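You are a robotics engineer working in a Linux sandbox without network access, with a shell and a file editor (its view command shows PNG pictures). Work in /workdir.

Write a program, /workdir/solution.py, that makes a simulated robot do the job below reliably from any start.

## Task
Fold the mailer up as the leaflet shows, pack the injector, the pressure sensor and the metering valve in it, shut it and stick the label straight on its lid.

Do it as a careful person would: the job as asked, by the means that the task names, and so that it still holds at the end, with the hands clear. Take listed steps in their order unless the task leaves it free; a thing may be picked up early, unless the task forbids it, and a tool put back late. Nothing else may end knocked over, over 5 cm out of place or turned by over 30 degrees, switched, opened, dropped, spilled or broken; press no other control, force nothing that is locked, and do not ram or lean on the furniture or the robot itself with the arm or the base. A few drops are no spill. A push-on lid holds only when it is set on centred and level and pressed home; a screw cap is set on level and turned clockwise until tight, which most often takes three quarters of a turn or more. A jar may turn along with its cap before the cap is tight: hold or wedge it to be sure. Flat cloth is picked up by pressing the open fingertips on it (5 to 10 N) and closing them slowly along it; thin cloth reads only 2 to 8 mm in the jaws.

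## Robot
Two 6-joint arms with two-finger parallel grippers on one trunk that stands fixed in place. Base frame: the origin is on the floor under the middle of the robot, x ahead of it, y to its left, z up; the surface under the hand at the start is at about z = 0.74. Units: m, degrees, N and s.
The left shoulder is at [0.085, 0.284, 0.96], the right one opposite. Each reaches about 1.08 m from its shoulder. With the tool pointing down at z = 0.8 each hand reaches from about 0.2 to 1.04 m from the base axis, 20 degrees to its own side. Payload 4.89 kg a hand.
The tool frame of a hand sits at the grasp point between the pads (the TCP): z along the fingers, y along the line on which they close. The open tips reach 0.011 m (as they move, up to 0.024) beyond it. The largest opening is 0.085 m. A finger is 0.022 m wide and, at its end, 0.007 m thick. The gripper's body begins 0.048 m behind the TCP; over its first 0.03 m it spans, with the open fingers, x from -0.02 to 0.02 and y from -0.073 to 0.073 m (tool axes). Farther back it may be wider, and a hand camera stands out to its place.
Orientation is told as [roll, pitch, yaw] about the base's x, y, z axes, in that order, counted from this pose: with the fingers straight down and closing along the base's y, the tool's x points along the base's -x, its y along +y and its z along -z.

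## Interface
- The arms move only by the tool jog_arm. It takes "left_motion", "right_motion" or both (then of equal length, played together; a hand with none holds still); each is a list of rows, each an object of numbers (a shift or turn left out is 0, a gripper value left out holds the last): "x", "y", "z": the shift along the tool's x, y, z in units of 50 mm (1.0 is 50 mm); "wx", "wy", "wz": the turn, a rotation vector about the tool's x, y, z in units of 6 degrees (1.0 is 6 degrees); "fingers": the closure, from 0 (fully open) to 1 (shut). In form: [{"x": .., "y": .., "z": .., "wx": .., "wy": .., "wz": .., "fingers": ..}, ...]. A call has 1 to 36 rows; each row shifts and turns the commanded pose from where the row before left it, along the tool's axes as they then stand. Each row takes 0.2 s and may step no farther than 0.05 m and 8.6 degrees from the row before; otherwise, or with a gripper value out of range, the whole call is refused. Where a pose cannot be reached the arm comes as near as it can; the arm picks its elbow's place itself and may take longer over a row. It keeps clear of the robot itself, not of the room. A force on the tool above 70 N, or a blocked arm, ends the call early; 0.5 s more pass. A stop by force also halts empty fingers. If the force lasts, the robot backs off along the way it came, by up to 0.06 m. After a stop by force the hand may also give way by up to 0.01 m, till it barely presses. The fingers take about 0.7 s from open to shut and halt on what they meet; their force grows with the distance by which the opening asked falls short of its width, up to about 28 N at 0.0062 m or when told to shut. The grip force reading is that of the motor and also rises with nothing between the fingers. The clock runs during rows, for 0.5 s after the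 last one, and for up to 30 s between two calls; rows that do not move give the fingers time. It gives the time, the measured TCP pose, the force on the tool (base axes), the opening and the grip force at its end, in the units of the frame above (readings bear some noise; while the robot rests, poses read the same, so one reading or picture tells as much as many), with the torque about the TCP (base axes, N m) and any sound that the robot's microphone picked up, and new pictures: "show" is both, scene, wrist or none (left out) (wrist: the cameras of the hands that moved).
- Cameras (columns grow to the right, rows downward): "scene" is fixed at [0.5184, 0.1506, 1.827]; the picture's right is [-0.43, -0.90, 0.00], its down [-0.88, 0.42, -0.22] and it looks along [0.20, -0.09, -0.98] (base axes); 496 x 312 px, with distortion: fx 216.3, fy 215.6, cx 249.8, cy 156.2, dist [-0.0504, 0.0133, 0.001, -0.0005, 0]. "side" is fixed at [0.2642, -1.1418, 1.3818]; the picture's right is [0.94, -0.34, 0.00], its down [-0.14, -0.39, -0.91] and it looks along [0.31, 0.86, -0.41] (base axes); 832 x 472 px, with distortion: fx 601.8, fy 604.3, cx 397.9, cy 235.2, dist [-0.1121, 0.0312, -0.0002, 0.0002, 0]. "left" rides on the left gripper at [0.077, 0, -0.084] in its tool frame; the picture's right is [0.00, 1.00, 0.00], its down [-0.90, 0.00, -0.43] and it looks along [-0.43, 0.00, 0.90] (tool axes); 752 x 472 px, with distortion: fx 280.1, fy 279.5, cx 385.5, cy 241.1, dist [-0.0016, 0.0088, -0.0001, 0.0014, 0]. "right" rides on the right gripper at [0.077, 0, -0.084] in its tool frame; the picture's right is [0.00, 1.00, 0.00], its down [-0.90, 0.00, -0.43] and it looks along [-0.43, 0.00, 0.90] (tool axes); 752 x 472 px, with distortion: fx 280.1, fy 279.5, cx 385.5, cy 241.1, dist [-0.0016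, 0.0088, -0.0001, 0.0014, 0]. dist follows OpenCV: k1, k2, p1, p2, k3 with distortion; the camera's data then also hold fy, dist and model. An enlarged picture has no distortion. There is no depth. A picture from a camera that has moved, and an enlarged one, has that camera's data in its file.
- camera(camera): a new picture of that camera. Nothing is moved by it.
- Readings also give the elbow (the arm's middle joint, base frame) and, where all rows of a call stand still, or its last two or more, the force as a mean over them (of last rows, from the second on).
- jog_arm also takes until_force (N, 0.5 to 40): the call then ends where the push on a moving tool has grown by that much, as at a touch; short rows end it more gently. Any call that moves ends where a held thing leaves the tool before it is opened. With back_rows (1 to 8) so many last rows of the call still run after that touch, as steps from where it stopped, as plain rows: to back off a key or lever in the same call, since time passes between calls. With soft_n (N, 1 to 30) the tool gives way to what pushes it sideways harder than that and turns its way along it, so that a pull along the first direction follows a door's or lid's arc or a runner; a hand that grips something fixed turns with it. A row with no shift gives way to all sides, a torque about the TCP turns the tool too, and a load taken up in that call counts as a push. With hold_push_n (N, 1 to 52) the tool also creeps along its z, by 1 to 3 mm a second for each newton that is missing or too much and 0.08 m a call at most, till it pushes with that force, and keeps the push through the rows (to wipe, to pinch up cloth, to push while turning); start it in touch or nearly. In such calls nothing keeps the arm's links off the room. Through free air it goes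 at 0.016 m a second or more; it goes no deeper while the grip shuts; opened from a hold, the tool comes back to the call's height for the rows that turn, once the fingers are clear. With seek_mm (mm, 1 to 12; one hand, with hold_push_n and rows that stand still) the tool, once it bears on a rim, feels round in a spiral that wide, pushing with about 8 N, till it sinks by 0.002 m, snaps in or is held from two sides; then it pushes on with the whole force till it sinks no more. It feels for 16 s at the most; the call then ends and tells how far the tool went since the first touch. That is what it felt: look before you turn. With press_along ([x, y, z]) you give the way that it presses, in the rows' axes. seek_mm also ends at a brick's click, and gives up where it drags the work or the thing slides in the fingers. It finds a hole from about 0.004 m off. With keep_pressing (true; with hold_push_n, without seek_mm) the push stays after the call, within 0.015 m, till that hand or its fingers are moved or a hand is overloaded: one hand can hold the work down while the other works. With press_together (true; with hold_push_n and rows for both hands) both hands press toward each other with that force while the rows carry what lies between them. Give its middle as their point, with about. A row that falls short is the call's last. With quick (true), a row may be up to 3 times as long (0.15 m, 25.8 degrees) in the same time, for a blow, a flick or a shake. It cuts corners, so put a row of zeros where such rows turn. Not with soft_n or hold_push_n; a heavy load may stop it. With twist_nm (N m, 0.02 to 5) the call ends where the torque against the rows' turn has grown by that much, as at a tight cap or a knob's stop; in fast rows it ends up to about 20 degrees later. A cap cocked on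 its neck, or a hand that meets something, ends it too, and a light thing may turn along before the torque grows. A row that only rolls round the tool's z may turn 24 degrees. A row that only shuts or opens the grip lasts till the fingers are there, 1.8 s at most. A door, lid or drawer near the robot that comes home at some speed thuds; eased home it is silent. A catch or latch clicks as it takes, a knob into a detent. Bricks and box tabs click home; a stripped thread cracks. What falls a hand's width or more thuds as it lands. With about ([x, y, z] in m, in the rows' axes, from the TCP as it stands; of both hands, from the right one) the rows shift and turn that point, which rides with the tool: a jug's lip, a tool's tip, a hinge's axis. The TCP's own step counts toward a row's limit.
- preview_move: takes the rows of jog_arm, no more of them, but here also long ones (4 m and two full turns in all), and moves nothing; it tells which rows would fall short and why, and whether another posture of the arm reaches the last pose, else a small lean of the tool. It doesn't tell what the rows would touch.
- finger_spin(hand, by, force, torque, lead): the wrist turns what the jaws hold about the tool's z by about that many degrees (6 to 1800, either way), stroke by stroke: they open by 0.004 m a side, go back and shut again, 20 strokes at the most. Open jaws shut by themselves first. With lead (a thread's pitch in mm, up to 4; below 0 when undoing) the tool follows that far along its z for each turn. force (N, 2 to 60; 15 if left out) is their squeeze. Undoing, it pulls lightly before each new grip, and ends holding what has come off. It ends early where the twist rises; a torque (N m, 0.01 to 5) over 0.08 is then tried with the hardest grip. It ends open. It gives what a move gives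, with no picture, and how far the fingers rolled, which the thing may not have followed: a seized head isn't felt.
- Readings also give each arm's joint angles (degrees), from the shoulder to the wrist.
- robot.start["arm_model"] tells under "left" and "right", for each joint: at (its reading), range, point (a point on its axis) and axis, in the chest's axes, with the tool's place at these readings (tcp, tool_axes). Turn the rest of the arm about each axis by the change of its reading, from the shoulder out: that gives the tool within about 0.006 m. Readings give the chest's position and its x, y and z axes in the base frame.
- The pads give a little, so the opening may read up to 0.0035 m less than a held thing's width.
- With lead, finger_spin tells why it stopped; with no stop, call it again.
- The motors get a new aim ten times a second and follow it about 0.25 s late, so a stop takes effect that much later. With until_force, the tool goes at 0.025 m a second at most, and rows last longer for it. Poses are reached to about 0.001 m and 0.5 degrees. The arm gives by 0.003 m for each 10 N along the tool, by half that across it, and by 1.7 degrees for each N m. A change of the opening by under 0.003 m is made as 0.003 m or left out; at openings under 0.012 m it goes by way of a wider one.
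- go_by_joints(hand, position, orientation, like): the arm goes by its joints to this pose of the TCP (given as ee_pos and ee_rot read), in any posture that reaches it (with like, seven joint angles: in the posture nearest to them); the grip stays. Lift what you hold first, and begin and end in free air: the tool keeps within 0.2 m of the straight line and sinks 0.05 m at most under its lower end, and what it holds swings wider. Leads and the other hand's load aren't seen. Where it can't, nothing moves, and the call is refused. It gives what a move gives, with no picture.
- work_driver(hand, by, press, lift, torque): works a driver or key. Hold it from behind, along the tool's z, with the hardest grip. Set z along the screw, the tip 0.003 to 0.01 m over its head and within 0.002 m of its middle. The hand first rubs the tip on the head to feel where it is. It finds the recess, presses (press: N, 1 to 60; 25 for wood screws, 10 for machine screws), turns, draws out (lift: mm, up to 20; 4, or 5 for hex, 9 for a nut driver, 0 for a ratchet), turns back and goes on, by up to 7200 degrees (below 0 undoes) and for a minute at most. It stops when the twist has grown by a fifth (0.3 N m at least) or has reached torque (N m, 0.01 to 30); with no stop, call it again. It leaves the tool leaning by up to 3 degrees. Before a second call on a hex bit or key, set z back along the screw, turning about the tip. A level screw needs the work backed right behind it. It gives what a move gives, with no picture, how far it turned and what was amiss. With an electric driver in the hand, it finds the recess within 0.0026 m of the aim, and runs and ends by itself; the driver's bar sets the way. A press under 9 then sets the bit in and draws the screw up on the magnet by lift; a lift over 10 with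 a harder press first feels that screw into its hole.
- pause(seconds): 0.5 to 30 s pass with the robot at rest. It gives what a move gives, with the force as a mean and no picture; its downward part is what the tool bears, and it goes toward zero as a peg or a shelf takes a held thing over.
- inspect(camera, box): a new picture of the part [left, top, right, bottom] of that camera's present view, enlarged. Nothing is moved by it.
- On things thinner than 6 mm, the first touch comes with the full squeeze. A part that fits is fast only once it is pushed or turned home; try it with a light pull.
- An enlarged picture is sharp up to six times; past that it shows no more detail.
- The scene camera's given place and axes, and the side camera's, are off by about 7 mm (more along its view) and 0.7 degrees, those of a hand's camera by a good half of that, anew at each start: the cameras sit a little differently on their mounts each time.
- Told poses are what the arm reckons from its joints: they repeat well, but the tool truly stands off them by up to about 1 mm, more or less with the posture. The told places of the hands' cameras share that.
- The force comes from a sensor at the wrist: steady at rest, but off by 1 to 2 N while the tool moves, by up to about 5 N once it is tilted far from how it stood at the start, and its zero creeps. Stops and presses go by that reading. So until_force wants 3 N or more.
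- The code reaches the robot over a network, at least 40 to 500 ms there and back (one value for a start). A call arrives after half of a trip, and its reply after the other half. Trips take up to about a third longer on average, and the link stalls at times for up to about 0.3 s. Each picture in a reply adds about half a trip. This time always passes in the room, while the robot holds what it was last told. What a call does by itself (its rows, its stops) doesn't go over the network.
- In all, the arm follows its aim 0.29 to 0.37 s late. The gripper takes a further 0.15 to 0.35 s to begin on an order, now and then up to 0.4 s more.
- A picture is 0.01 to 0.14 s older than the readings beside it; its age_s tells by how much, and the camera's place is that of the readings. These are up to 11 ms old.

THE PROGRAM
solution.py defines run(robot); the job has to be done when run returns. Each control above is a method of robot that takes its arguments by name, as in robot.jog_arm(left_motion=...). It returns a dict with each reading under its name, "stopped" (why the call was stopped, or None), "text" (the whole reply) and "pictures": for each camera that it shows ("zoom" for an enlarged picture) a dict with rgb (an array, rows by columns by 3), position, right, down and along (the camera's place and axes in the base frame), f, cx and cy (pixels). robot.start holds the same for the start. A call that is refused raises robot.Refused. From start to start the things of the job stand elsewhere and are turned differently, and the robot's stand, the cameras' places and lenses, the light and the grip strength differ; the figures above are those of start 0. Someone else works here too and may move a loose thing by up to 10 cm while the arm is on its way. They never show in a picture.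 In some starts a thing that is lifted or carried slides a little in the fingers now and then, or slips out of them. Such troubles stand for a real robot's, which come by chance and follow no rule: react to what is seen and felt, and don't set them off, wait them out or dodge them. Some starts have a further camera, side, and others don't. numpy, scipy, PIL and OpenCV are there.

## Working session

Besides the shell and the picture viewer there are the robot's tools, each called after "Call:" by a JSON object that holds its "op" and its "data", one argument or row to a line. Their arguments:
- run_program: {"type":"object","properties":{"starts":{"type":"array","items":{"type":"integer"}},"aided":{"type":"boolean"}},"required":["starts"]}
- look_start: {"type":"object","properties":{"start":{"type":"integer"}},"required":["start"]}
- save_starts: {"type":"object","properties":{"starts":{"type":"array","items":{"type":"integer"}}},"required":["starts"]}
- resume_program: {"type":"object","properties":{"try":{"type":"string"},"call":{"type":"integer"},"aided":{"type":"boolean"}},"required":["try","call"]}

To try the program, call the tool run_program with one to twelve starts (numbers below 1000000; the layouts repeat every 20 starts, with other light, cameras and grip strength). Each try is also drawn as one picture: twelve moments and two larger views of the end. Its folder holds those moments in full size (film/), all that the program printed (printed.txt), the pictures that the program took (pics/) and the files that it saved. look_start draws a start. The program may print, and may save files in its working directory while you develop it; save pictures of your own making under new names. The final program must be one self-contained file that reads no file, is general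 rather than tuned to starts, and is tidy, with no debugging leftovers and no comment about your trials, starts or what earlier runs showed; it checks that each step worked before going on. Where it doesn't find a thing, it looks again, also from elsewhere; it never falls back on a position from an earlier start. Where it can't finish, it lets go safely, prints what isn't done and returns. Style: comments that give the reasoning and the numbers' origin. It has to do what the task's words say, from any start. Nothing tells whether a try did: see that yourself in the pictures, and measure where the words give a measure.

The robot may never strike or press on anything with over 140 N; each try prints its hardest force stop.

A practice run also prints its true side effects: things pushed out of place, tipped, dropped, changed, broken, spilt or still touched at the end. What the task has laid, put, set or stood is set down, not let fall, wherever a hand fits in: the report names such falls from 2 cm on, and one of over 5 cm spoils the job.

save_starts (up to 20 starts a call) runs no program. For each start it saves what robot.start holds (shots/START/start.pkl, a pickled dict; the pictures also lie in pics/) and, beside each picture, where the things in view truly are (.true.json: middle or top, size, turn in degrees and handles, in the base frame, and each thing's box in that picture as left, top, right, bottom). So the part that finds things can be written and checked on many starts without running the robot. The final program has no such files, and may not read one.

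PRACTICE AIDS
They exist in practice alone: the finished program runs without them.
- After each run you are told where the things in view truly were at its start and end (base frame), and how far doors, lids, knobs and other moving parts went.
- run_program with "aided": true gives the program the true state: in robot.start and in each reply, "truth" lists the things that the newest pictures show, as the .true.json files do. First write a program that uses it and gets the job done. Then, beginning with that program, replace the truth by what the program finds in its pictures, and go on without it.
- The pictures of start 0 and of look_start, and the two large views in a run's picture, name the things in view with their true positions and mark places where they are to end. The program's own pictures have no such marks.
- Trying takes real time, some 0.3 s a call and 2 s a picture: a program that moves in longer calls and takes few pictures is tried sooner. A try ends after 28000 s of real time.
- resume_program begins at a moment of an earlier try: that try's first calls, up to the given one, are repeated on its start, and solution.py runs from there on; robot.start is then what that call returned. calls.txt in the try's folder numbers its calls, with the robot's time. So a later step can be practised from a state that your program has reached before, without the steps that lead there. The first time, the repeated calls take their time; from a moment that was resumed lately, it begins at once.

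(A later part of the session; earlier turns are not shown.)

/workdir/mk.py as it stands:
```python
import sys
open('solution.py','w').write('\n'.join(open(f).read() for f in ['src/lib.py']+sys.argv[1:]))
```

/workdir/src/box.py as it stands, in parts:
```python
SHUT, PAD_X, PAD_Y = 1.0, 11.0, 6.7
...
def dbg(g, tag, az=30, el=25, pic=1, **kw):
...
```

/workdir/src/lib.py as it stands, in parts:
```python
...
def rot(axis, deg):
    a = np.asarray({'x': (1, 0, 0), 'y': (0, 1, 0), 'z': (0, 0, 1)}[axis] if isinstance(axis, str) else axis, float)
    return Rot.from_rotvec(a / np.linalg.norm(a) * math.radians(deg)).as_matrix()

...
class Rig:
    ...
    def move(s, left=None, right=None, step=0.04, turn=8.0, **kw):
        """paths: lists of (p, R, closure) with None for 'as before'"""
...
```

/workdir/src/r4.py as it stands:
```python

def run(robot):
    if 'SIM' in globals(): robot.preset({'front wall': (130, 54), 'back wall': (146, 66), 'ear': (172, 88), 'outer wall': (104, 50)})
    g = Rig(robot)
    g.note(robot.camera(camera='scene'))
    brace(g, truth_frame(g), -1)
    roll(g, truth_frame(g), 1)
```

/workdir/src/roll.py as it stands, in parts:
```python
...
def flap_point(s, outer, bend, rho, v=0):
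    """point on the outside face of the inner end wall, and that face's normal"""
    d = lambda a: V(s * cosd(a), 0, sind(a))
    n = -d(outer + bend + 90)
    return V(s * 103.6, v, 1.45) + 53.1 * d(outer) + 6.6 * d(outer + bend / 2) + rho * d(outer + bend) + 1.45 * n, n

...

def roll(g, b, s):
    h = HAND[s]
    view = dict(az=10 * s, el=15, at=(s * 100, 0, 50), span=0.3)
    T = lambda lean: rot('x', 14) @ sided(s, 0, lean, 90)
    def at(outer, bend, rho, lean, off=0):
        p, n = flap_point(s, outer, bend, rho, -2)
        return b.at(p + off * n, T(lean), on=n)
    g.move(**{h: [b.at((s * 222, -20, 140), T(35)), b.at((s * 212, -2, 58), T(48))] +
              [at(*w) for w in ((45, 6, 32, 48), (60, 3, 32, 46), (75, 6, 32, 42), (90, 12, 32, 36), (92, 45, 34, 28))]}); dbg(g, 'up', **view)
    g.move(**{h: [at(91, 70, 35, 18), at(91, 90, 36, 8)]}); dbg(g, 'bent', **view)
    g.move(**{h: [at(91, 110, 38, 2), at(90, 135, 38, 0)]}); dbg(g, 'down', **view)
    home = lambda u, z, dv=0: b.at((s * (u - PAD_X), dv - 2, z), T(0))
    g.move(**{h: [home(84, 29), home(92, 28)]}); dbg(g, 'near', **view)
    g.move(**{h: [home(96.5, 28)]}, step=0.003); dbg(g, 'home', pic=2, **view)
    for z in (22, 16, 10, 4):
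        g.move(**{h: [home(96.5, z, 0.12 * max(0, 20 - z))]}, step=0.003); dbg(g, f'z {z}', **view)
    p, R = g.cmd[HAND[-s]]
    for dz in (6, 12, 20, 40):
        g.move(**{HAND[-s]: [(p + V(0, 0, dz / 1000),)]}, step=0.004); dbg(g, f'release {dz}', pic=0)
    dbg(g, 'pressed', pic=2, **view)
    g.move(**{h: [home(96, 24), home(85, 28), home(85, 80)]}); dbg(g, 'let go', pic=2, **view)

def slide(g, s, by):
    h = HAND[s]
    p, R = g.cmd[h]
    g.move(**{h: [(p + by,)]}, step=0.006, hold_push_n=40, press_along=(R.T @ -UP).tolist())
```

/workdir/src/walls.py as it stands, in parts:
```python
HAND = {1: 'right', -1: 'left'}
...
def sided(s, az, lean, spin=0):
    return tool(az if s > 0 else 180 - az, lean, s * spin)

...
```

View /workdir/v/sheet.png

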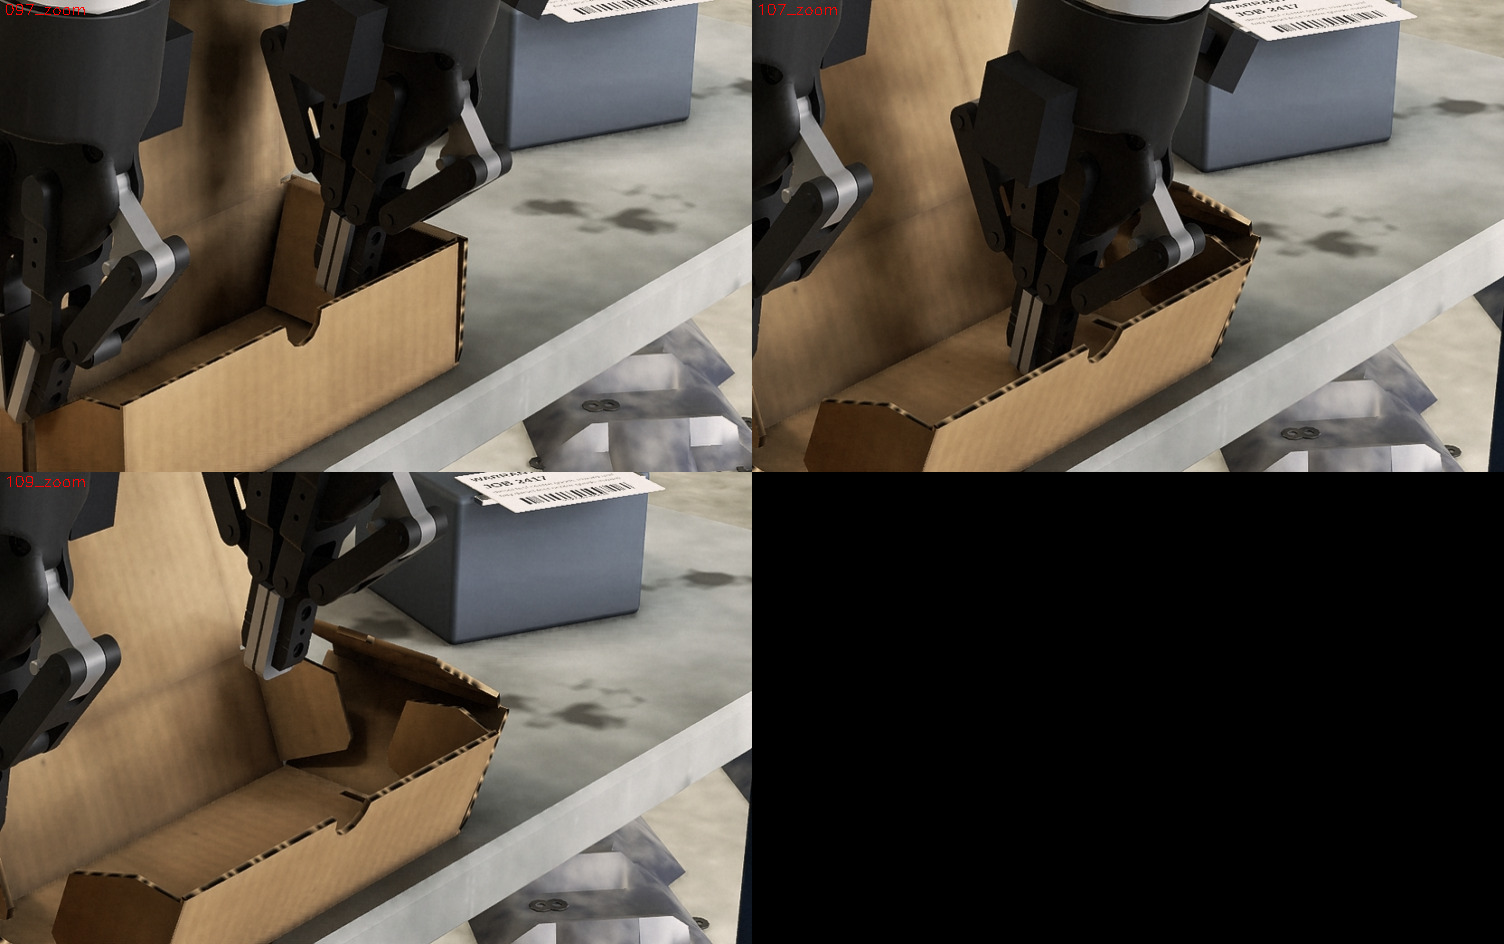

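```bash
cd /workdir && for r in 019 021 022 023 024; do echo "== $r"; cut -c1-190 runs/${r}_start14/printed.txt | tail -22; done
```

```text
== 019
[dragged] t=89 lbe=87 rbe=92 rfe=89 lfe=89 (0.612 -0.032 -90.0 t0) L F[5, 1, 11] e6 g0 R F[5, 0, 13] e7 g0
[held] t=98 lbe=87 lfe=89 bw=59 fw=54 rfe=89 (0.611 -0.032 -90.0 t0) L F[-10, 6, 41] e6 g86 R F[0, 0, 0] e0 g0
[under] t=102 lbe=87 riw=4 rwt=6 lfe=89 row=27 rfe=89 bw=59 (0.612 -0.032 -90.0 t0) L F[-9, 4, 40] e6 g86 R F[-1, 0, 0] e0 g0
[up] t=107 riw=11 lbe=87 rwt=12 lfe=89 row=103 rbe=118 rfe=112 (0.612 -0.032 -90.0 t0) L F[-9, 4, 40] e6 g86 R F[0, -1, 2] e1 g0
[opened] t=109 lbe=87 riw=11 rwt=15 row=107 lfe=89 rfe=127 rbe=134 (0.612 -0.032 -90.0 t0) L F[-9, 4, 40] e6 g86 R F[1, -1, 1] e1 g62
[bent] t=110 rwt=42 riw=13 lbe=87 row=109 rfe=132 rbe=138 lfe=89 (0.612 -0.032 -90.0 t0) L F[-8, 4, 40] e6 g86 R F[0, -1, 2] e1 g62
[back 52] t=112 rwt=51 riw=13 lbe=87 row=106 rfe=125 rbe=128 lfe=89 (0.612 -0.032 -90.0 t0) L F[-8, 4, 40] e6 g86 R F[-1, 0, 2] e1 g53
[back 44] t=113 rwt=60 riw=15 lbe=87 row=101 rbe=114 rfe=114 lfe=89 (0.612 -0.032 -90.0 t0) L F[-8, 4, 40] e6 g86 R F[0, 2, 4] e2 g45
[down] t=114 rwt=39 riw=59 lbe=87 row=106 rfe=117 rbe=124 lfe=89 (0.612 -0.032 -90.0 t0) L F[-8, 3, 40] e6 g86 R F[-4, 6, 16] e7 g48
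[gap 34] t=117 rwt=30 riw=72 lbe=87 row=106 rfe=117 rbe=123 lfe=89 (0.612 -0.032 -90.0 t0) L F[-6, 2, 39] e6 g86 R F[-8, 14, 36] e18 g39
[gap 24] t=119 rwt=19 riw=84 lbe=87 row=105 rbe=119 rfe=114 lfe=89 (0.612 -0.033 -90.0 t0) L F[-6, 2, 38] e6 g86 R F[-9, 28, 50] e26 g32
[gap 14] t=120 rwt=9 riw=97 lbe=87 row=102 rbe=113 rfe=109 lfe=89 (0.612 -0.033 -90.0 t0) L F[-4, 1, 38] e6 g86 R F[-11, 32, 57] e30 g28
[pinch] t=122 rwt=8 riw=102 lbe=87 row=100 rbe=109 rfe=106 lfe=89 (0.612 -0.034 -90.0 t0) L F[-5, 2, 40] e6 g86 R F[-12, 29, 58] e30 g27
== 021
[on ears] t=148 low=48 lbe=88 lfe=90 llw=-2 bw=73 fw=75 lid=-6 (0.670 -0.030 -91.0 t0) L F[1, -1, 12] e7 g87 R F[-1, 0, 0] e0 g0
[a 62] t=149 lbe=88 low=48 lfe=90 llw=-2 bw=76 fw=80 lid=-4 (0.670 -0.030 -91.0 t0) L F[1, 1, 12] e7 g76 R F[-1, 0, 0] e0 g0
[a 68] t=150 lbe=88 low=48 lfe=91 llw=-2 bw=80 fw=85 lid=-5 (0.670 -0.030 -91.0 t0) L F[0, -1, 13] e7 g63 R F[-1, 0, 0] e0 g0
[a 74] t=152 lbe=87 lfe=90 low=48 llw=-2 fw=89 bw=84 lid=-3 (0.670 -0.030 -91.0 t0) L F[0, -2, 9] e8 g53 R F[0, 0, 0] e0 g0
[a 80] t=153 lbe=87 lfe=90 low=48 fw=93 bw=87 lid=-4 (0.670 -0.030 -91.0 t0) L F[0, 1, 8] e8 g43 R F[0, 0, -1] e0 g0
[a 86] t=155 lbe=87 low=48 lfe=90 fw=93 bw=89 lid=-4 (0.670 -0.030 -91.0 t0) L F[0, 1, 9] e9 g33 R F[-1, 0, 0] e0 g0
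[a 91] t=157 lbe=87 lfe=90 low=48 fw=93 bw=89 lid=-2 (0.670 -0.030 -91.0 t0) L F[-3, -1, 14] e6 g26 R F[-1, 0, -1] e0 g0
[a 96] t=159 lbe=87 lfe=90 low=48 fw=93 bw=90 (0.670 -0.030 -91.0 t0) L F[-4, 1, 22] e2 g18 R F[0, 0, 0] e1 g0
[braced] t=161 lbe=87 lfe=90 low=48 fw=93 bw=90 lid=-2 (0.670 -0.030 -91.0 t0) L F[-6, 2, 30] e2 g18 R F[-1, 0, 0] e1 g0
[up] t=164 riw=14 lbe=87 lfe=90 low=48 rwt=27 row=90 (0.670 -0.030 -91.0 t0) L F[-6, 2, 29] e2 g18 R F[0, -2, 0] e1 g0
[opened] t=166 riw=11 rwt=39 lbe=87 lfe=90 low=48 row=90 (0.670 -0.030 -91.0 t0) L F[-6, 2, 29] e2 g18 R F[0, -2, 1] e1 g56
[bent] t=168 rwt=69 riw=20 lbe=87 lfe=90 low=48 row=90 rfe=90 rbe=92 (0.670 -0.030 -91.0 t0) L F[-6, 2, 30] e2 g18 R F[-1, -2, 2] e2 g56
[down] t=169 rwt=71 riw=52 row=90 lbe=88 rfe=90 lfe=91 low=48 rbe=92 (0.670 -0.030 -91.0 t0) L F[-5, 0, 30] e2 g18 R F[-1, 0, 2] e1 g43
[gap 34] t=171 rwt=71 riw=69 row=90 rfe=90 lbe=88 lfe=91 low=48 rbe=92 (0.670 -0.030 -91.0 t0) L F[-5, 0, 30] e2 g18 R F[0, 1, 2] e2 g34
[gap 24] t=172 rwt=71 riw=86 row=90 rfe=90 rbe=92 lbe=88 lfe=91 low=48 (0.670 -0.030 -91.0 t0) L F[-5, 0, 30] e2 g18 R F[-2, 2, 1] e1 g25
[gap 14] t=174 rwt=70 riw=104 row=90 rfe=90 rbe=91 lbe=88 lfe=91 low=48 (0.670 -0.030 -91.0 t0) L F[-5, 0, 30] e2 g18 R F[0, 3, -1] e1 g14
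[pinch] t=176 rwt=69 riw=111 row=90 rfe=90 rbe=90 lbe=88 lfe=91 low=48 (0.670 -0.030 -91.0 t0) L F[-5, 0, 31] e2 g18 R F[-2, -2, 1] e1 g9
[let go] t=179 lbe=89 riw=60 lfe=92 low=48 rwt=40 rfe=89 (0.670 -0.030 -91.0 t0) L F[-5, -2, 29] e3 g18 R F[-1, 0, 0] e0 g20
== 022
[down 3] t=177 rwt=68 riw=112 row=90 rfe=90 rbe=90 lbe=88 lfe=91 low=48 (0.670 -0.030 -91.0 t0) L F[-4, 0, 30] e0 g18 R F[-2, -2, 5] e3 g9
[down 6] t=178 rwt=68 riw=112 row=90 rfe=90 rbe=90 lbe=88 lfe=91 low=48 (0.670 -0.030 -91.0 t0) L F[-4, 0, 30] e0 g18 R F[-4, -3, 13] e6 g9
[down 9] t=179 rwt=68 riw=112 row=90 rfe=90 rbe=90 lbe=88 lfe=91 low=48 (0.670 -0.030 -91.0 t0) L F[-4, 0, 30] e0 g18 R F[-6, -4, 18] e9 g9
[down 12] t=180 rwt=68 riw=112 row=90 rfe=90 rbe=90 lbe=88 lfe=91 low=48 (0.670 -0.030 -91.0 t0) L F[-3, 0, 29] e0 g18 R F[-7, -5, 24] e12 g9
[down] t=180 rwt=68 riw=112 row=90 rfe=90 rbe=90 lbe=88 lfe=91 low=48 (0.670 -0.030 -91.0 t0) L F[-3, 0, 29] e0 g18 R F[-7, -5, 24] e12 g9
[up] t=184 rwt=63 lbe=88 lfe=91 low=48 riw=101 row=89 (0.670 -0.030 -91.0 t0) L F[-4, 1, 31] e0 g18 R F[-1, 0, 0] e1 g25
== 023
[up] t=164 riw=13 lbe=87 lfe=90 low=48 rwt=31 row=90 (0.670 -0.030 -91.0 t0) L F[-6, 2, 29] e0 g18 R F[1, -2, 1] e1 g0
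[opened] t=167 riw=10 rwt=32 lbe=87 lfe=90 low=48 row=90 (0.670 -0.030 -91.0 t0) L F[-6, 2, 29] e0 g18 R F[0, -2, 2] e1 g35
[bent] t=168 rwt=69 riw=23 lbe=87 lfe=90 low=48 row=90 rfe=90 rbe=92 (0.670 -0.030 -91.0 t0) L F[-5, 2, 29] e0 g18 R F[-2, -1, 4] e2 g36
[down] t=169 rwt=73 riw=20 lbe=87 lfe=90 low=48 row=89 rfe=90 rbe=92 (0.670 -0.030 -91.0 t0) L F[-7, 3, 30] e0 g18 R F[1, -3, 17] e11 g43
[gap 28] t=171 rwt=75 riw=18 row=89 rfe=90 lbe=87 rbe=92 lfe=90 low=48 (0.670 -0.030 -91.0 t0) L F[-6, 2, 29] e0 g18 R F[1, -2, 11] e5 g42
[gap 20] t=172 rwt=74 riw=20 row=89 rfe=90 rbe=92 lbe=87 lfe=90 low=48 (0.670 -0.030 -91.0 t0) L F[-5, 2, 29] e0 g18 R F[2, 8, 21] e11 g43
   >> ['stopped in row 2 (right hand): the held thing left the tool; the commanded pose is now the measured one']
[gap 13] t=174 rwt=76 riw=20 row=87 rfe=90 rbe=92 lbe=87 lfe=90 low=48 (0.670 -0.030 -91.0 t0) L F[-6, 2, 30] e0 g18 R F[-3, 1, 7] e0 g41
   >> ['stopped in row 3 (right hand): the held thing left the tool; the commanded pose is now the measured one']
[pinch] t=176 row=83 rwt=86 riw=30 rfe=89 rbe=90 lbe=88 lfe=90 low=48 (0.670 -0.030 -91.0 t0) L F[-5, 1, 31] e1 g18 R F[-1, 2, 4] e0 g42
   >> ['stopped in row 5 (right hand): the held thing left the tool; the commanded pose is now the measured one']
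[let go] t=178 lbe=90 lfe=93 low=48 rwt=83 riw=20 row=83 (0.670 -0.030 -91.0 t1) L F[-5, -2, 29] e2 g18 R F[-1, 0, 0] e0 g30
== 024
[over] t=186 rwt=62 lbe=88 lfe=91 low=48 riw=98 row=89 (0.670 -0.030 -91.0 t0) L F[-3, 1, 31] e0 g18 R F[-1, 1, 0] e1 g0
[z 57] t=188 rwt=60 lbe=88 lfe=91 low=48 riw=94 row=89 rfe=89 (0.670 -0.030 -91.0 t0) L F[-3, 0, 31] e0 g18 R F[-1, 0, 4] e2 g0
[z 53] t=189 rwt=64 lbe=88 lfe=91 low=48 riw=87 row=88 rfe=89 (0.670 -0.030 -91.0 t0) L F[-3, 0, 30] e0 g18 R F[-1, -1, 11] e5 g0
[z 49] t=190 rwt=74 lbe=88 lfe=91 low=48 riw=74 row=88 rfe=89 (0.670 -0.030 -91.0 t0) L F[-2, 0, 30] e0 g18 R F[-3, -1, 18] e8 g0
[z 45] t=191 rwt=78 lbe=88 lfe=91 low=48 riw=70 row=88 rfe=89 (0.670 -0.030 -91.0 t0) L F[-2, 0, 30] e0 g18 R F[-4, -2, 26] e12 g0
[pressed] t=191 rwt=78 lbe=88 lfe=91 low=48 riw=70 row=88 rfe=89 (0.670 -0.030 -91.0 t0) L F[-2, 0, 30] e0 g18 R F[-4, -2, 26] e12 g0
[brace up 0] t=192 rwt=79 lbe=88 lfe=91 low=48 riw=69 row=88 rfe=89 (0.670 -0.030 -91.0 t0) L F[-2, 0, 30] e0 g18 R F[-4, -2, 26] e12 g0
[brace up 2] t=193 rwt=79 lbe=88 lfe=91 low=48 riw=69 row=88 rfe=89 (0.670 -0.030 -91.0 t0) L F[-1, 0, 26] e2 g18 R F[-5, -2, 26] e12 g0
[brace up 4] t=194 rwt=79 lbe=88 lfe=91 low=48 riw=68 row=88 rfe=89 (0.670 -0.030 -91.0 t0) L F[0, 0, 22] e4 g18 R F[-5, -2, 26] e12 g0
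[brace up 6] t=195 rwt=79 lbe=88 lfe=91 low=48 riw=68 row=88 rfe=89 (0.670 -0.030 -91.0 t0) L F[0, -1, 18] e6 g18 R F[-5, -2, 27] e12 g0
[end] t=195 rwt=79 lbe=88 lfe=91 low=48 riw=68 row=88 rfe=89 (0.670 -0.030 -91.0 t0) L F[0, -1, 18] e6 g18 R F[-5, -2, 27] e12 g0
```

```bash
cd /workdir && cat sim.py
```

```text
"""My own rough model of the blank and two floating grippers, with the robot's call interface."""
import sys, math, time, pickle, numpy as np, mujoco, cv2
from scipy.spatial.transform import Rotation as Rot
import kin
T=2.9; SPRING=0.12; PADMU=0.9
def mirror(p): return [(-a,b) for a,b in p]
EAR=[(100.2,52.3),(141,52.3),(144.5,56),(144.5,83.5),(119,99.5),(100.2,100.5)]
WING=[(91.5,102.5),(103,104),(112,110),(122,121),(135.5,142),(135.5,171),(91.5,187)]
PAN={ # name: parent, pivot(u,v), axis, polygon, crease length
 'front wall':('base',(0,-49.2),(-1,0),[(-100.2,-49.2),(100.2,-49.2),(100.2,-101.8),(-100.2,-101.8)],200),
 'back wall':('base',(0,49.2),(1,0),[(-100.2,49.2),(100.2,49.2),(100.2,101.8),(-100.2,101.8)],200),
 'lid':('back wall',(0,101.8),(1,0),[(-91.5,101.8),(91.5,101.8),(91.5,196),(-91.5,196)],183),
 'tuck flap':('lid',(0,196),(1,0),[(-87,196),(87,196),(87,222),(81,236),(66,242),(-66,242),(-81,236),(-87,222)],174)}
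for s,n in ((1,'right'),(-1,'left')):
    m=(lambda p:p) if s>0 else mirror
    PAN[n+' front ear']=('front wall',(s*100.2,-75),(0,-s),m([(a,-b) for a,b in EAR]),48)
    PAN[n+' back ear']=('back wall',(s*100.2,75),(0,-s),m(EAR),48)
    PAN[n+' lid wing']=('lid',(s*91.5,145),(0,-s),m(WING),85)
    PAN[n+' outer wall']=('base',(s*103.6,0),(0,-s),m([(103.6,-46),(125,-50.7),(156.7,-50.7),(156.7,50.7),(125,50.7),(103.6,46)]),99)
    PAN[n+' wall top']=(n+' outer wall',(s*156.7,0),(0,-s),m([(156.7,-46.7),(163.3,-46.7),(163.3,46.7),(156.7,46.7)]),93)
    PAN[n+' inner wall']=(n+' wall top',(s*163.3,0),(0,-s),m([(163.3,-46.5),(214.3,-43.5),(214.3,43.5),(163.3,46.5)]),93)
BASE=[(-103.6,-49.2),(103.6,-49.2),(103.6,49.2),(-103.6,49.2)]
def f(a): return ' '.join(f'{x:.6g}' for x in np.ravel(a))
def ext(g): 
    y=37-(85.4-g*1000)/2; return (10.5+math.sqrt(57.5**2-y*y)-44)/1000
def build(edge,o,yaw,mu,parts):
    assets=[]
    def body(n):
        if n=='base': piv=(0,0); poly=BASE; head=f'<body name="base" pos="{o[0]} {o[1]} {0.74+T/2000}" euler="0 0 {yaw}"><joint type="free" name="base" armature="0.0002" damping="0.0005"/>'
        else:
            par,piv,ax,poly,L=PAN[n]; pp=(0,0) if par=='base' else PAN[par][1]
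            head=f'<body name="{n}" pos="{(piv[0]-pp[0])/1000} {(piv[1]-pp[1])/1000} 0"><joint name="{n}" axis="{ax[0]} {ax[1]} 0" range="-22 180" solreflimit="0.004 1" stiffness="{1.1*L/200}" damping="{0.012*L/200}" armature="{4e-5}" frictionloss="{0.028*L/200}" solreffriction="0.003 1" solimpfriction="0.99 0.999 0.001"/>'
        assets.append(f'<mesh name="{n}" vertex="{f([[(a-piv[0])/1000,(b-piv[1])/1000,z*T/2000] for a,b in poly for z in (-1,1)])}"/>')
        return head+f'<geom name="{n}" type="mesh" mesh="{n}" density="165" friction="0.37" rgba="0.75 0.58 0.36 1"/>'+''.join(body(k) for k,v in PAN.items() if v[0]==n)+'</body>'
    box=body('base'); hands=''; eq=''; act=''
    for h,c in (('left','0.3 0.35 0.6 1'),('right','0.6 0.3 0.3 1')):
        G=f'friction="{mu}" priority="1" contype="{2 if h=="left" else 4}" conaffinity="{5 if h=="left" else 3}" rgba="{c}" mass="0"'
        hands+=f'<body name="{h}_m" mocap="true"/><body name="{h}" gravcomp="1"><freejoint name="{h}"/><inertial pos="0 0 0" mass="2" diaginertia="0.02 0.02 0.02"/>'
        hands+=f'<geom name="{h} palm" type="box" size="0.013 0.03 0.025" pos="0 0 -0.076" {G}/><geom name="{h} base" type="cylinder" size="0.0385 0.024" pos="0 0 -0.124" {G}/><geom name="{h} wrist" type="cylinder" size="0.042 0.065" pos="0 0 -0.212" {G}/>'
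        hands+=f'<geom name="{h} camera" type="box" size="0.013 0.013 0.013" pos="0.079 0 -0.095" euler="0 -25 0" {G}/><geom name="{h} stalk" type="box" size="0.02 0.005 0.005" pos="0.052 0 -0.11" euler="0 -30 0" {G}/><geom name="{h} extra" type="box" size="0.012 0.018 0.018" pos="-0.043 0 -0.102" {G}/>'
        for s in (1,-1):
            def prism(n,pts,w):
                assets.append(f'<mesh name="{h}{n}{s}" vertex="{f([[x/1000,y/1000,z/1000] for x in (-w,w) for y,z in pts])}"/>'); return f'<geom name="{h} {n}{s}" type="mesh" mesh="{h}{n}{s}" {G}/>'
            def bar(a,b,r): return [(c[0]+r*math.cos(t),c[1]+r*math.sin(t)) for c in (a,b) for t in np.arange(8)*math.pi/4+0.2]
            I='<inertial pos="0 0 0" mass="0.015" diaginertia="3e-6 3e-6 3e-6"/>'; L='solimplimit="0.95 0.99 0.001" solreflimit="0.005 1" axis="1 0 0"'
            hands+=f'<body pos="0 0 -0.139" euler="0 0 {0 if s>0 else 180}">'
            hands+=f'<body gravcomp="1" name="{h}dr{s}" pos="0 0.0306 0.0549">{I}<joint name="{h}d{s}" range="0 45.84" armature="0.005" damping="0.1" {L}/>'+prism('driver',bar((0,0),(31.5,-4.1),6.5),11)
            hands+=f'<body gravcomp="1" name="{h}co{s}" pos="0 0.0315 -0.0041">{I}<joint name="{h}c{s}" range="-90 0" armature="0.001" {L}/>'+prism('coupler',bar((0,0),(6.1,47.6),5.5),11)+'</body></body>'
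            hands+=f'<body gravcomp="1" pos="0 0.0132 0.0609">{I}<joint range="-17 45.84" armature="0.001" stiffness="{SPRING}" springref="150" damping="0.00125" {L}/>'+prism('knuckle',bar((0,0),(37,44),5.5),19.5)
            hands+=f'<body gravcomp="1" name="{h}fo{s}" pos="0 0.055 0.0375">{I}<joint range="-50 50" armature="0.001" pos="0 -0.018 0.0065" {L}/>'+prism('follower',[(-19,45),(-15,45),(-12.5,39),(4.5,7),(5.5,1),(-0.5,-2),(-23.5,5),(-23.5,13)],7.5)
            hands+=f'<geom name="{h} pad{s}" type="box" size="0.011 0.0034 0.01875" pos="0 -0.0221 0.03227" {G.replace(str(mu),str(PADMU),1).replace('contype="2" conaffinity="5"','contype="10" conaffinity="13"').replace('contype="4" conaffinity="3"','contype="20" conaffinity="19"')}/><site name="{h}tip{s}" pos="0 -0.0255 0.032"/></body></body></body>'
            eq+=f'<connect anchor="0 0 0" body1="{h}fo{s}" body2="{h}co{s}" solimp="0.95 0.99 0.001" solref="0.005 1"/>'
            act+=f'<position name="{h}{s}" joint="{h}d{s}" kp="50" kv="1" forcerange="-2.5 2.5"/>'
        hands+='</body>'
        eq+=f'<joint joint1="{h}d1" joint2="{h}d-1" solimp="0.95 0.99 0.001" solref="0.005 1"/>'
    eq+=''.join(f'<connect name="{n}tab" body1="{n} inner wall" body2="base" anchor="{s*0.0531} 0 0" active="false" solref="0.004 1"/>' for s,n in ((1,'right'),(-1,'left')))
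    loose=''.join(f'<body name="p{i}" pos="0.3 {0.3*i} -1"><freejoint/><geom type="box" size="{f(sz)}" mass="{ms}" friction="0.5" rgba="0.2 0.2 0.2 1"/></body>' for i,(sz,ms) in enumerate(parts))
    return f'''<mujoco><option timestep="0.001" integrator="implicitfast" cone="elliptic" impratio="10"><flag midphase="disable" multiccd="enable"/></option>
<default><geom solref="0.004 1" solimp="0.95 0.99 0.001"/></default><asset>{''.join(assets)}</asset>
<worldbody><geom name="table" type="box" size="0.35 0.6 0.015" pos="{edge+0.35} 0 0.725" friction="0.37" rgba="0.75 0.77 0.75 1"/><geom type="plane" size="3 3 1" pos="0 0 -1.05" group="4"/>{box}{hands}{loose}</worldbody><equality>{eq}</equality><actuator>{act}</actuator></mujoco>'''
def _drive():
    from scipy.optimize import brentq
    R=lambda a,p:np.array([p[0]*math.cos(a)-p[1]*math.sin(a),p[0]*math.sin(a)+p[1]*math.cos(a)]); out=[]
    for a in np.linspace(0,0.8,30):
        C=np.array([30.6,54.9])+R(a,(37.6,43.5)); P=lambda b:np.array([13.2,60.9])+R(b,(37,44))
        b=brentq(lambda b:np.linalg.norm(P(b)-C)-math.hypot(18,6.5),a-0.15,a+0.15); out.append((-2*(P(b)[0]-7.5)/1000,a))
    return np.array(out).T
DRIVE=_drive()
class Refused(Exception): pass
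class Robot:
    Refused=Refused
    def __init__(s,edge=0.55,o=(0.57,0),yaw=-90,keep=0.55,mu=0.45,noise=0.0,seed=0,quiet=False):
        s.m=m=mujoco.MjModel.from_xml_string(build(edge,o,yaw,mu,[((0.072,0.011,0.011),0.25),((0.03,0.011,0.011),0.08),((0.033,0.011,0.011),0.12)])); s.d=d=mujoco.MjData(m)
        s.keep=keep; s.edge=edge; s.rng=np.random.default_rng(seed); s.noise=noise; s.quiet=quiet
        s.names=list(PAN); s.j=np.array([m.joint(n).id for n in s.names]); s.qa=m.jnt_qposadr[s.j]; s.len=np.array([PAN[n][4] for n in s.names])/200
        s.hi=np.zeros(len(s.j)); s.lo=np.zeros(len(s.j))
        s.H=('left','right'); s.cmd={'left':[np.array([0.6,0.3,1.0]),kin.DOWN.copy()],'right':[np.array([0.6,-0.25,1.0]),kin.DOWN.copy()]}
        s.aim={h:[s.cmd[h][0].copy(),s.cmd[h][1].copy()] for h in s.H}; s.bias={h:s.rng.normal(0,noise*0.7,3) for h in s.H}; s.err={h:np.zeros(3) for h in s.H}
        s.want={h:0.0854 for h in s.H}; s.gaim={h:0.0854 for h in s.H}; s.keepp={}; s.q={h:None for h in s.H}; s.sounds=[]; s.hits={}; s.frames=[]
        s.b={h:m.body(h).id for h in s.H}; s.ja={h:(m.joint(h).qposadr[0],m.joint(h).dofadr[0]) for h in s.H}
        s.lastgap={h:-1 for h in s.H}
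        for h in s.H:
            a,b=s.ja[h]; d.qpos[a:a+3]=s.cmd[h][0]; d.qpos[a+3:a+7]=Rot.from_matrix(s.cmd[h][1]).as_quat(scalar_first=True)
            m.dof_damping[b:b+3]=260; m.dof_damping[b+3:b+6]=1.6
        s.F={h:np.zeros(3) for h in s.H}
        mujoco.mj_forward(m,d); s.tick(20); s.start=s.reply(None)
    def opening(s,h): return float((s.d.site(h+'tip1').xpos-s.d.site(h+'tip-1').xpos)@s.d.xmat[s.b[h]].reshape(3,3)[:,1])
    def tick(s,n):
        m,d=s.m,s.d
        for _ in range(n):
            q=np.degrees(d.qpos[s.qa]); s.hi=np.maximum(s.hi,q); s.lo=np.minimum(s.lo,q)
            rest=s.keep*(np.maximum(s.hi-8.4,0)+np.minimum(s.lo+8.4,0)); w=np.maximum(np.maximum(s.hi,-s.lo),8.4)
            kk=np.maximum(0.2,0.135/np.radians(w-s.keep*(w-8.4))); m.jnt_stiffness[s.j]=s.len*kk; m.qpos_spring[s.qa]=np.radians(rest)-np.clip(rest/10,-1,1)*0.028/kk
            for i,h in enumerate(s.H):
                s.gaim[h]+=np.clip(s.want[h]-s.gaim[h],-0.0006,0.0006); d.ctrl[2*i:2*i+2]=0.86 if s.gaim[h]<1e-4 else np.interp(-s.gaim[h],*DRIVE)
                b=s.b[h]; R=d.xmat[b].reshape(3,3); e=s.aim[h][0]+s.bias[h]+s.err[h]-d.xpos[b]; E=s.aim[h][1]@R.T
                d.xfrc_applied[b,:3]=5000*e-2200*R[:,2]*(e@R[:,2]); d.xfrc_applied[b,3:]=17*np.array([E[2,1]-E[1,2],E[0,2]-E[2,0],E[1,0]-E[0,1]])
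            mujoco.mj_step(m,d,5)
            for h in s.H: s.F[h]=0.9*s.F[h]+0.1*(260*d.qvel[s.ja[h][1]:s.ja[h][1]+3]-d.xfrc_applied[s.b[h],:3])
        for n,k in (('right',1),('left',-1)):
            e=m.equality(n+'tab').id
            if not d.eq_active[e] and d.qpos[m.joint(n+' inner wall').qposadr[0]]>1:
                a=d.body(n+' inner wall'); b=d.body('base'); p=b.xmat.reshape(3,3).T@(a.xpos+a.xmat.reshape(3,3)@[k*0.0531,0,0]-b.xpos)
                if np.linalg.norm(p-[k*0.097,0,0])<0.0012: m.eq_data[e,3:6]=[k*0.097,0,0]; d.eq_active[e]=1; s.sounds.append('a click')
        F={h:np.zeros(3) for h in s.H}; c6=np.zeros(6)
        for i in range(d.ncon):
            c=d.contact[i]; r=[m.body_rootid[m.geom_bodyid[g]] for g in c.geom]
            for h in s.H:
                if s.b[h] in r:
                    mujoco.mj_contactForce(m,d,i,c6); fw=c.frame.reshape(3,3).T@c6[:3]; F[h]+=fw if r[1]==s.b[h] else -fw
                    k=r.index(s.b[h]); a,b=m.geom(c.geom[k]).name,m.geom(c.geom[1-k]).name
                    if c6[0]>0.15: key=(a.rstrip('-1'),b); s.hits[key]=max(s.hits.get(key,0),c6[0])
    def pose(s,h): return s.d.xpos[s.b[h]]-s.bias[h], s.d.xmat[s.b[h]].reshape(3,3).copy()
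    def truth(s):
        b=s.d.body('base'); R=b.xmat.reshape(3,3)
        out=[dict(name='mailer',centre=np.round(b.xpos,4).tolist(),yaw=round(math.degrees(math.atan2(R[1,0],R[0,0])),1),tilt=round(math.degrees(math.acos(min(1,R[2,2])))))]
        out+=[dict(name='mailer '+n,now=round(math.degrees(s.d.qpos[a]),1),pivot=s.d.body(n).xpos.tolist(),axis=s.d.xaxis[j].tolist()) for n,a,j in zip(s.names,s.qa,s.j)]
        return out
    def reply(s,stopped):
        r=dict(stopped=stopped,clock=round(s.d.time,1),text=('sound: '+', '.join(s.sounds)) if s.sounds else 'clock',truth=s.truth(),pictures={}); s.sounds=[]
        for h in s.H:
            p,R=s.pose(h); r[h+'_ee_pos']=np.round(p,4).tolist(); r[h+'_ee_rot']=np.round(kin.to_rpy(R),1).tolist()
            r[h+'_contact_force']=np.round(s.F[h],1).tolist(); r[h+'_finger_gap']=round(s.opening(h),4); r[h+'_ft_torque']=[0,0,0]
        return r
    def reach(s,h):
        q,e=kin.ik(h,*s.cmd[h],s.q[h],25); s.q[h]=q
        if (e>2e-3 or q[2]<12) and not s.quiet: print(f'   !! {h} reach e={e:.3f} q={np.round(q)} at {np.round(s.cmd[h][0],3)}')
    def jog_arm(s,left_motion=None,right_motion=None,until_force=None,hold_push_n=None,press_along=None,keep_pressing=False,show=None,**kw):
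        rows={h:r for h,r in zip(s.H,(left_motion,right_motion)) if r}; n=len(next(iter(rows.values()))); assert n<=36 and not kw,kw
        F0={h:s.F[h].copy() for h in s.H}; stopped=None
        for h in rows: s.keepp.pop(h,None)
        def creep(h,N,ax):
            a=s.cmd[h][1]@ax; dd=a*np.clip((N+s.F[h]@a)*0.0015,-0.03,0.03)*0.05; s.cmd[h][0]=s.cmd[h][0]+dd; s.aim[h][0]=s.aim[h][0]+dd
        ax=np.array(press_along if press_along is not None else [0,0,1.0]); ax=ax/np.linalg.norm(ax)
        for i in range(n+1):
            st={}; k=4
            for h in rows:
                w=rows[h][i] if i<n else {}
                dp=np.array([w.get(a,0) for a in 'xyz'])*0.05; rv=np.array([w.get('w'+a,0) for a in 'xyz'])*6
                assert np.linalg.norm(dp)<=0.0501 and (np.linalg.norm(rv)<=8.6 or (abs(rv[2])<=24 and np.hypot(*rv[:2])<1e-6)),(dp,rv)
                st[h]=(s.cmd[h][1]@dp,np.radians(rv))
                if np.linalg.norm(dp)>1e-4: s.err[h]=0.6*s.err[h]+0.8*s.rng.normal(0,s.noise*0.5,3)
                if 'fingers' in w:
                    s.want[h]=0.0854*(1-w['fingers'])
                    if not dp.any() and not rv.any(): k=max(k,int(abs(s.want[h]-s.gaim[h])/0.006)+5)
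                if until_force: k=max(k,math.ceil(np.linalg.norm(dp)/0.025/0.05))
            if i==n: k=10
            for j in range(k):
                for h,(dp,rv) in st.items():
                    dR=Rot.from_rotvec(rv/k/2).as_matrix() if rv.any() else None
                    st[h]=(dp,rv); s.cmd[h][0]=s.cmd[h][0]+dp/k
                    if dR is not None: s.cmd[h][1]=s.cmd[h][1]@dR@dR
                    if hold_push_n: creep(h,hold_push_n,ax)
                for h,(N,a) in s.keepp.items(): creep(h,N,a)
                for h in s.H: s.aim[h]=[s.cmd[h][0].copy(),s.cmd[h][1].copy()]
                s.tick(10)
                for h in s.H:
                    if np.linalg.norm(s.F[h])>70: stopped=f'stopped in row {i+1} ({h} hand): the force on the tool passed its limit'
                    if until_force and h in rows and i<n and np.linalg.norm(s.F[h]-F0[h])>until_force: stopped=f'stopped in row {i+1} ({h} hand): the force on the tool changed by as much as was asked'
                if stopped: break
            if stopped:
                for h in rows: s.cmd[h]=list(s.pose(h)); s.cmd[h][0]=s.cmd[h][0]-s.err[h]; s.aim[h]=[s.cmd[h][0].copy(),s.cmd[h][1].copy()]
                s.tick(100); break
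            if i%6==5 or i==n-1:
                for h in rows: s.reach(h)
        if keep_pressing and not stopped:
            for h in rows: s.keepp[h]=(hold_push_n,ax)
        return s.reply(stopped)
    def pause(s,seconds): s.tick(int(seconds*200)); return s.reply(None)
    def camera(s,camera): return s.reply(None)
    def inspect(s,camera,box): return s.reply(None)
    def preset(s,angles):
        for i,n in enumerate(s.names):
            for k,(top,now) in angles.items():
                if n.endswith(k): s.hi[i]=top; s.d.qpos[s.qa[i]]=math.radians(now)
        mujoco.mj_forward(s.m,s.d); s.tick(60); s.start=s.reply(None)
    def load(s):
        b=s.d.body('base'); R=b.xmat.reshape(3,3)
        for i,p in enumerate(((0,0.02,0.014),(-0.04,-0.02,0.014),(0.04,-0.02,0.014))):
            a=s.m.jnt_qposadr[s.m.body(f'p{i}').jntadr[0]]; s.d.qpos[a:a+3]=b.xpos+R@p; s.d.qpos[a+3:a+7]=b.xquat
    def contacts(s):
        sh=lambda n:''.join(w[0] for w in n.split()) if ' ' in n else n
        if s.hits and not s.quiet: print('      ',', '.join(f'{a[0].upper()}{a.split()[1]}>{sh(b)} {v:.1f}' for (a,b),v in s.hits.items()))
        s.hits={}
    def view(s,az,el,at=None,span=0.5,W=420,Hh=300):
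        m,d=s.m,s.d; b=d.body('base'); c=b.xpos+[0.02,0,0.05] if at is None else b.xpos+b.xmat.reshape(3,3)@np.array(at)/1000
        a,e=math.radians(az),math.radians(el); fw=np.array([math.cos(a)*math.cos(e),math.sin(a)*math.cos(e),-math.sin(e)]); rt=np.array([math.sin(a),-math.cos(a),0]); dn=np.cross(fw,rt)
        x,y=np.meshgrid((np.arange(W)-W/2)/W*span,(np.arange(Hh)-Hh/2)/W*span); v=(fw*1.2+x[...,None]*rt+y[...,None]*dn).reshape(-1,3); v/=np.linalg.norm(v,axis=1)[:,None]
        m.bvh_aabb[:,3:]=np.maximum(m.bvh_aabb[:,3:],0.4); n=len(v); gid=np.zeros(n,np.int32); dist=np.zeros(n); nor=np.zeros(n*3)
        mujoco.mj_multiRay(m,d,c-fw*1.2,v.ravel(),np.array([1,1,1,0,0,0],np.uint8),1,-1,gid,dist,nor,n,10)
        L=np.array([-0.4,0.3,0.85]); sh=0.55+0.45*(nor.reshape(-1,3)@L)
        im=np.where(gid[:,None]>=0,m.geom_rgba[gid,:3]*sh[:,None].clip(0.2,1)*1.15,1).reshape(Hh,W,3); g=gid.reshape(Hh,W)
        im[1:][g[1:]!=g[:-1]]*=0.5; im[:,1:][g[:,1:]!=g[:,:-1]]*=0.5
        return (im.clip(0,1)[...,::-1]*255).astype(np.uint8).copy()
    def shot(s,tag,az=30,el=25,**kw):
        if s.quiet: return
        im=s.view(az,el,**kw); cv2.putText(im,tag,(4,14),0,0.5,(0,0,200),1); s.frames.append(im)
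    def film(s,path='v/sim.png'):
        fr=s.frames[-12:]
        if not fr: return
        while len(fr)%3: fr.append(fr[0]*0)
        cv2.imwrite(path,np.vstack([np.hstack(fr[i:i+3]) for i in range(0,len(fr),3)]))
    def save(s,name):
        st={k:v for k,v in s.__dict__.items() if k not in('frames','start')}; pickle.dump(st,open(f'/tmp/st_{name}.pkl','wb'))
    def restore(s,name):
        q=s.quiet; s.__dict__.update(pickle.load(open(f'/tmp/st_{name}.pkl','rb'))); s.quiet=q; s.start=s.reply(None)
if __name__=='__main__':
    ns={'SIM':1}; exec(open('solution.py').read(),ns); r=Robot(**eval('dict('+(sys.argv[2] if len(sys.argv)>2 else '')+')')); t=time.time()
    if len(sys.argv)>1 and sys.argv[1]!='-': r.restore(sys.argv[1])
    try: ns['run'](r)
    finally: r.film(); print(f'sim {r.d.time:.0f} s in {time.time()-t:.0f} s')
```

```bash
cd /workdir && python3 - <<'E'
s=open('src/roll.py').read()
a=s.index('def roll(g, b, s):'); b=s.index('def slide(')
s=s[:a]+'''def roll(g, b, s):
    h = HAND[s]
    view = dict(az=10 * s, el=15, at=(s * 100, 0, 50), span=0.3)
    T = lambda lean: rot('x', 14) @ sided(s, 0, lean, 90)
    def at(outer, bend, rho, lean, off=0):
        p, n = flap_point(s, outer, bend, rho, -2)
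        return b.at(p + off * n, T(lean), on=n)
    g.move(**{h: [b.at((s * 222, -20, 140), T(35)), b.at((s * 212, -2, 58), T(48))] +
              [at(*w) for w in ((45, 6, 32, 48), (60, 3, 34, 46), (75, 6, 38, 42), (90, 12, 42, 36), (92, 45, 44, 28))]}); dbg(g, 'up', **view)
    g.move(**{h: [at(91, 70, 43, 18), at(91, 90, 41, 8)]}); dbg(g, 'bent', **view)
    g.move(**{h: [at(91, 110, 38, 2)]}); dbg(g, '110', **view)
    g.move(**{h: [at(90, 135, 34, 0)]}); dbg(g, 'down', **view)
    home = lambda u, z, dv=0: b.at((s * (u - PAD_X), dv - 2, z), T(0))
    g.move(**{h: [home(85, 30)]}); dbg(g, 'near', **view)
    g.move(**{h: [home(92, 32)]}); dbg(g, 'nearer', **view)
    g.move(**{h: [home(97, 33)]}, step=0.003); dbg(g, 'home', pic=2, **view)
    for z in (26, 20, 14, 8, 2):
        g.move(**{h: [home(97, z, 0.12 * max(0, 20 - z))]}, step=0.003); dbg(g, f'z {z}', **view)
    dbg(g, 'pressed', pic=2, **view)
    g.move(**{h: [home(96, 24), home(85, 28), home(85, 80)]}); dbg(g, 'let go', pic=2, **view)

'''+s[b:]
open('src/roll.py','w').write(s)
E
python3 mk.py src/box.py src/walls.py src/roll.py src/r4.py && python3 sim.py - "edge=0.603,o=(0.67,-0.03),yaw=-90" | cut -c1-200
```

```text
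[on ears] t=5 fw=60 bw=71 rfe=88 rbe=88 row=49 lfe=87 lbe=87 low=49 (0.670 -0.030 -90.0 t0) L F[0, 0, 10] e4 g83 R F[0, 0, 0] e0 g85
       Lpad>lfe 8.0, Lpad>lbe 8.7
[braced] t=7 fw=92 bw=92 lid=-6 rfe=88 rbe=88 row=49 lfe=88 lbe=88 low=48 (0.670 -0.030 -89.8 t0) L F[2, -1, 17] e6 g15 R F[0, 0, 0] e0 g85
       Lpad>lfe 14.1, Lpad>lbe 10.1, Lfollower>llw 2.7, Lcoupler>lid 1.2, Lcoupler>llw 0.8, Ldriver>lid 1.6, Lfollower>lfe 7.8, Ldriver>llw 2.0
[up] t=12 fw=92 bw=89 lid=-2 rfe=90 rbe=90 row=91 rwt=37 riw=15 lfe=92 lbe=93 low=48 (0.669 -0.029 -89.6 t5) L F[2, 1, 16] e6 g16 R F[0, -2, 1] e1 g0
       Lfollower>lfe 8.4, Lpad>lfe 4.2, Lpad>lbe 7.6, Ldriver>lid 0.7, Ldriver>llw 0.6, Rpad>rp 23.2, Rpad>riw 2.3
[bent] t=13 fw=92 bw=88 rfe=90 rbe=90 row=89 rwt=67 riw=20 lfe=88 lbe=88 low=48 (0.669 -0.030 -89.6 t0) L F[2, 0, 15] e5 g16 R F[-1, 0, 2] e1 g0
       Lfollower>lfe 9.0, Lpad>lfe 3.7, Ldriver>lid 0.2, Lpad>lbe 7.2, Rpad>riw 2.8, Rpad>rp 23.2, Ldriver>llw 0.5
[110] t=14 fw=92 bw=88 rfe=90 rbe=90 row=86 rwt=81 riw=25 lfe=88 lbe=87 low=48 (0.668 -0.030 -89.6 t0) L F[2, 0, 16] e6 g16 R F[-1, 1, 3] e1 g0
       Lfollower>lfe 10.3, Lpad>lfe 2.4, Lpad>lbe 7.0, Rpad>riw 4.4, Rpad>rp 23.3
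[down] t=14 fw=92 bw=87 rfe=89 rbe=89 row=85 rwt=79 riw=51 lfe=88 lbe=87 low=47 (0.668 -0.030 -89.5 t0) L F[2, 0, 16] e6 g16 R F[-1, 1, 3] e1 g0
       Lfollower>lfe 12.2, Lpad>lfe 1.3, Lpad>lbe 7.1, Rpad>riw 5.2, Rpad>rp 23.3, Ldriver>llw 0.6
[near] t=15 fw=92 bw=87 rfe=89 rbe=89 row=88 rwt=82 riw=74 lfe=87 lbe=87 low=47 (0.667 -0.030 -89.4 t0) L F[2, 0, 16] e6 g16 R F[0, 3, 1] e1 g0
       Lfollower>lfe 12.4, Lpad>lbe 6.9, Rpad>riw 4.5, Rpad>rp 23.4, Ldriver>llw 0.4
[nearer] t=16 fw=92 bw=87 rfe=89 rbe=89 row=89 rwt=82 riw=87 lfe=87 lbe=87 low=47 (0.667 -0.031 -89.3 t1) L F[2, 0, 16] e6 g16 R F[0, 4, -1] e1 g0
       Lfollower>lfe 12.1, Lpad>lbe 7.0, Rpad>riw 4.0, Rpad>rp 23.0, Ldriver>llw 0.3, Lcoupler>llw 0.5
[home] t=17 fw=92 bw=86 rfe=89 rbe=89 row=89 rwt=82 riw=97 lfe=87 lbe=87 low=47 (0.667 -0.031 -89.3 t1) L F[2, -1, 16] e5 g16 R F[0, 4, -1] e1 g0
       Lfollower>lfe 11.3, Lcoupler>llw 0.6, Lpad>lbe 6.9, Rpad>riw 3.7, Rpad>rp 23.1
[z 26] t=18 fw=92 bw=86 rfe=89 rbe=89 row=89 rwt=82 riw=96 lfe=87 lbe=85 low=47 (0.667 -0.032 -89.3 t0) L F[2, -1, 15] e5 g17 R F[0, 3, 0] e1 g0
       Lfollower>lfe 11.1, Lcoupler>llw 0.7, Lpad>lbe 6.9, Rpad>riw 2.1, Rpad>rp 23.2
[z 20] t=19 fw=91 bw=86 rfe=89 rbe=89 row=89 rwt=86 riw=92 lfe=87 lbe=84 low=47 (0.667 -0.032 -89.2 t0) L F[2, -1, 16] e6 g17 R F[0, 2, 0] e0 g0
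       Lfollower>lfe 12.3, Lcoupler>llw 0.8, Lpad>lbe 7.0, Rpad>riw 1.9, Rpad>rp 23.3, Rknuckle>rwt 3.3
[z 14] t=20 fw=91 bw=85 rfe=89 rbe=89 row=89 rwt=92 riw=87 lfe=87 lbe=84 low=47 (0.666 -0.032 -89.1 t0) L F[1, 0, 16] e6 g17 R F[-2, 2, 14] e5 g0
       Lfollower>lfe 11.0, Lpad>lbe 7.3, Rknuckle>rwt 13.6, Rpad>riw 1.4, Rpad>rp 23.6, Lcoupler>llw 0.8
[z 8] t=21 fw=91 bw=86 lid=-4 rfe=89 rbe=89 row=89 rwt=94 riw=85 lfe=87 lbe=82 low=46 (0.665 -0.032 -89.2 t0) L F[0, -1, 15] e5 g18 R F[-3, 2, 29] e11 g0
       Lfollower>lfe 10.8, Lcoupler>llw 1.3, Lpad>lbe 9.7, Rknuckle>rwt 30.9, Rpad>riw 1.4, Rpad>rp 24.3, Lcoupler>lid 1.8
[z 2] t=22 fw=91 bw=86 lid=-6 rfe=89 rbe=89 row=89 rwt=97 riw=80 lfe=86 lbe=82 low=44 (0.664 -0.033 -89.3 t0) L F[-1, -2, 16] e6 g18 R F[-5, 3, 45] e16 g0
       Lfollower>lfe 9.2, Lpad>lbe 11.5, Rknuckle>rwt 48.2, Rpad>riw 1.0, Rpad>rp 25.1, Lcoupler>lid 2.7, Lcoupler>llw 1.9
[pressed] t=22 fw=91 bw=86 lid=-6 rfe=89 rbe=89 row=89 rwt=97 riw=80 lfe=86 lbe=82 low=44 (0.664 -0.033 -89.3 t0) L F[-1, -2, 16] e6 g18 R F[-5, 3, 45] e16 g0
[let go] t=23 fw=91 bw=84 lid=-4 rfe=89 rbe=87 row=52 rwt=49 riw=49 lfe=86 lbe=81 low=44 (0.665 -0.033 -89.0 t0) L F[2, 0, 14] e5 g18 R F[0, 0, 0] e0 g0
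       Lfollower>lfe 8.7, Lcoupler>lid 2.0, Lcoupler>llw 1.4, Lpad>lbe 8.7, Rknuckle>rwt 30.6, Rpad>riw 2.4, Rpad>rp 24.4
sim 23 s in 6 s
```

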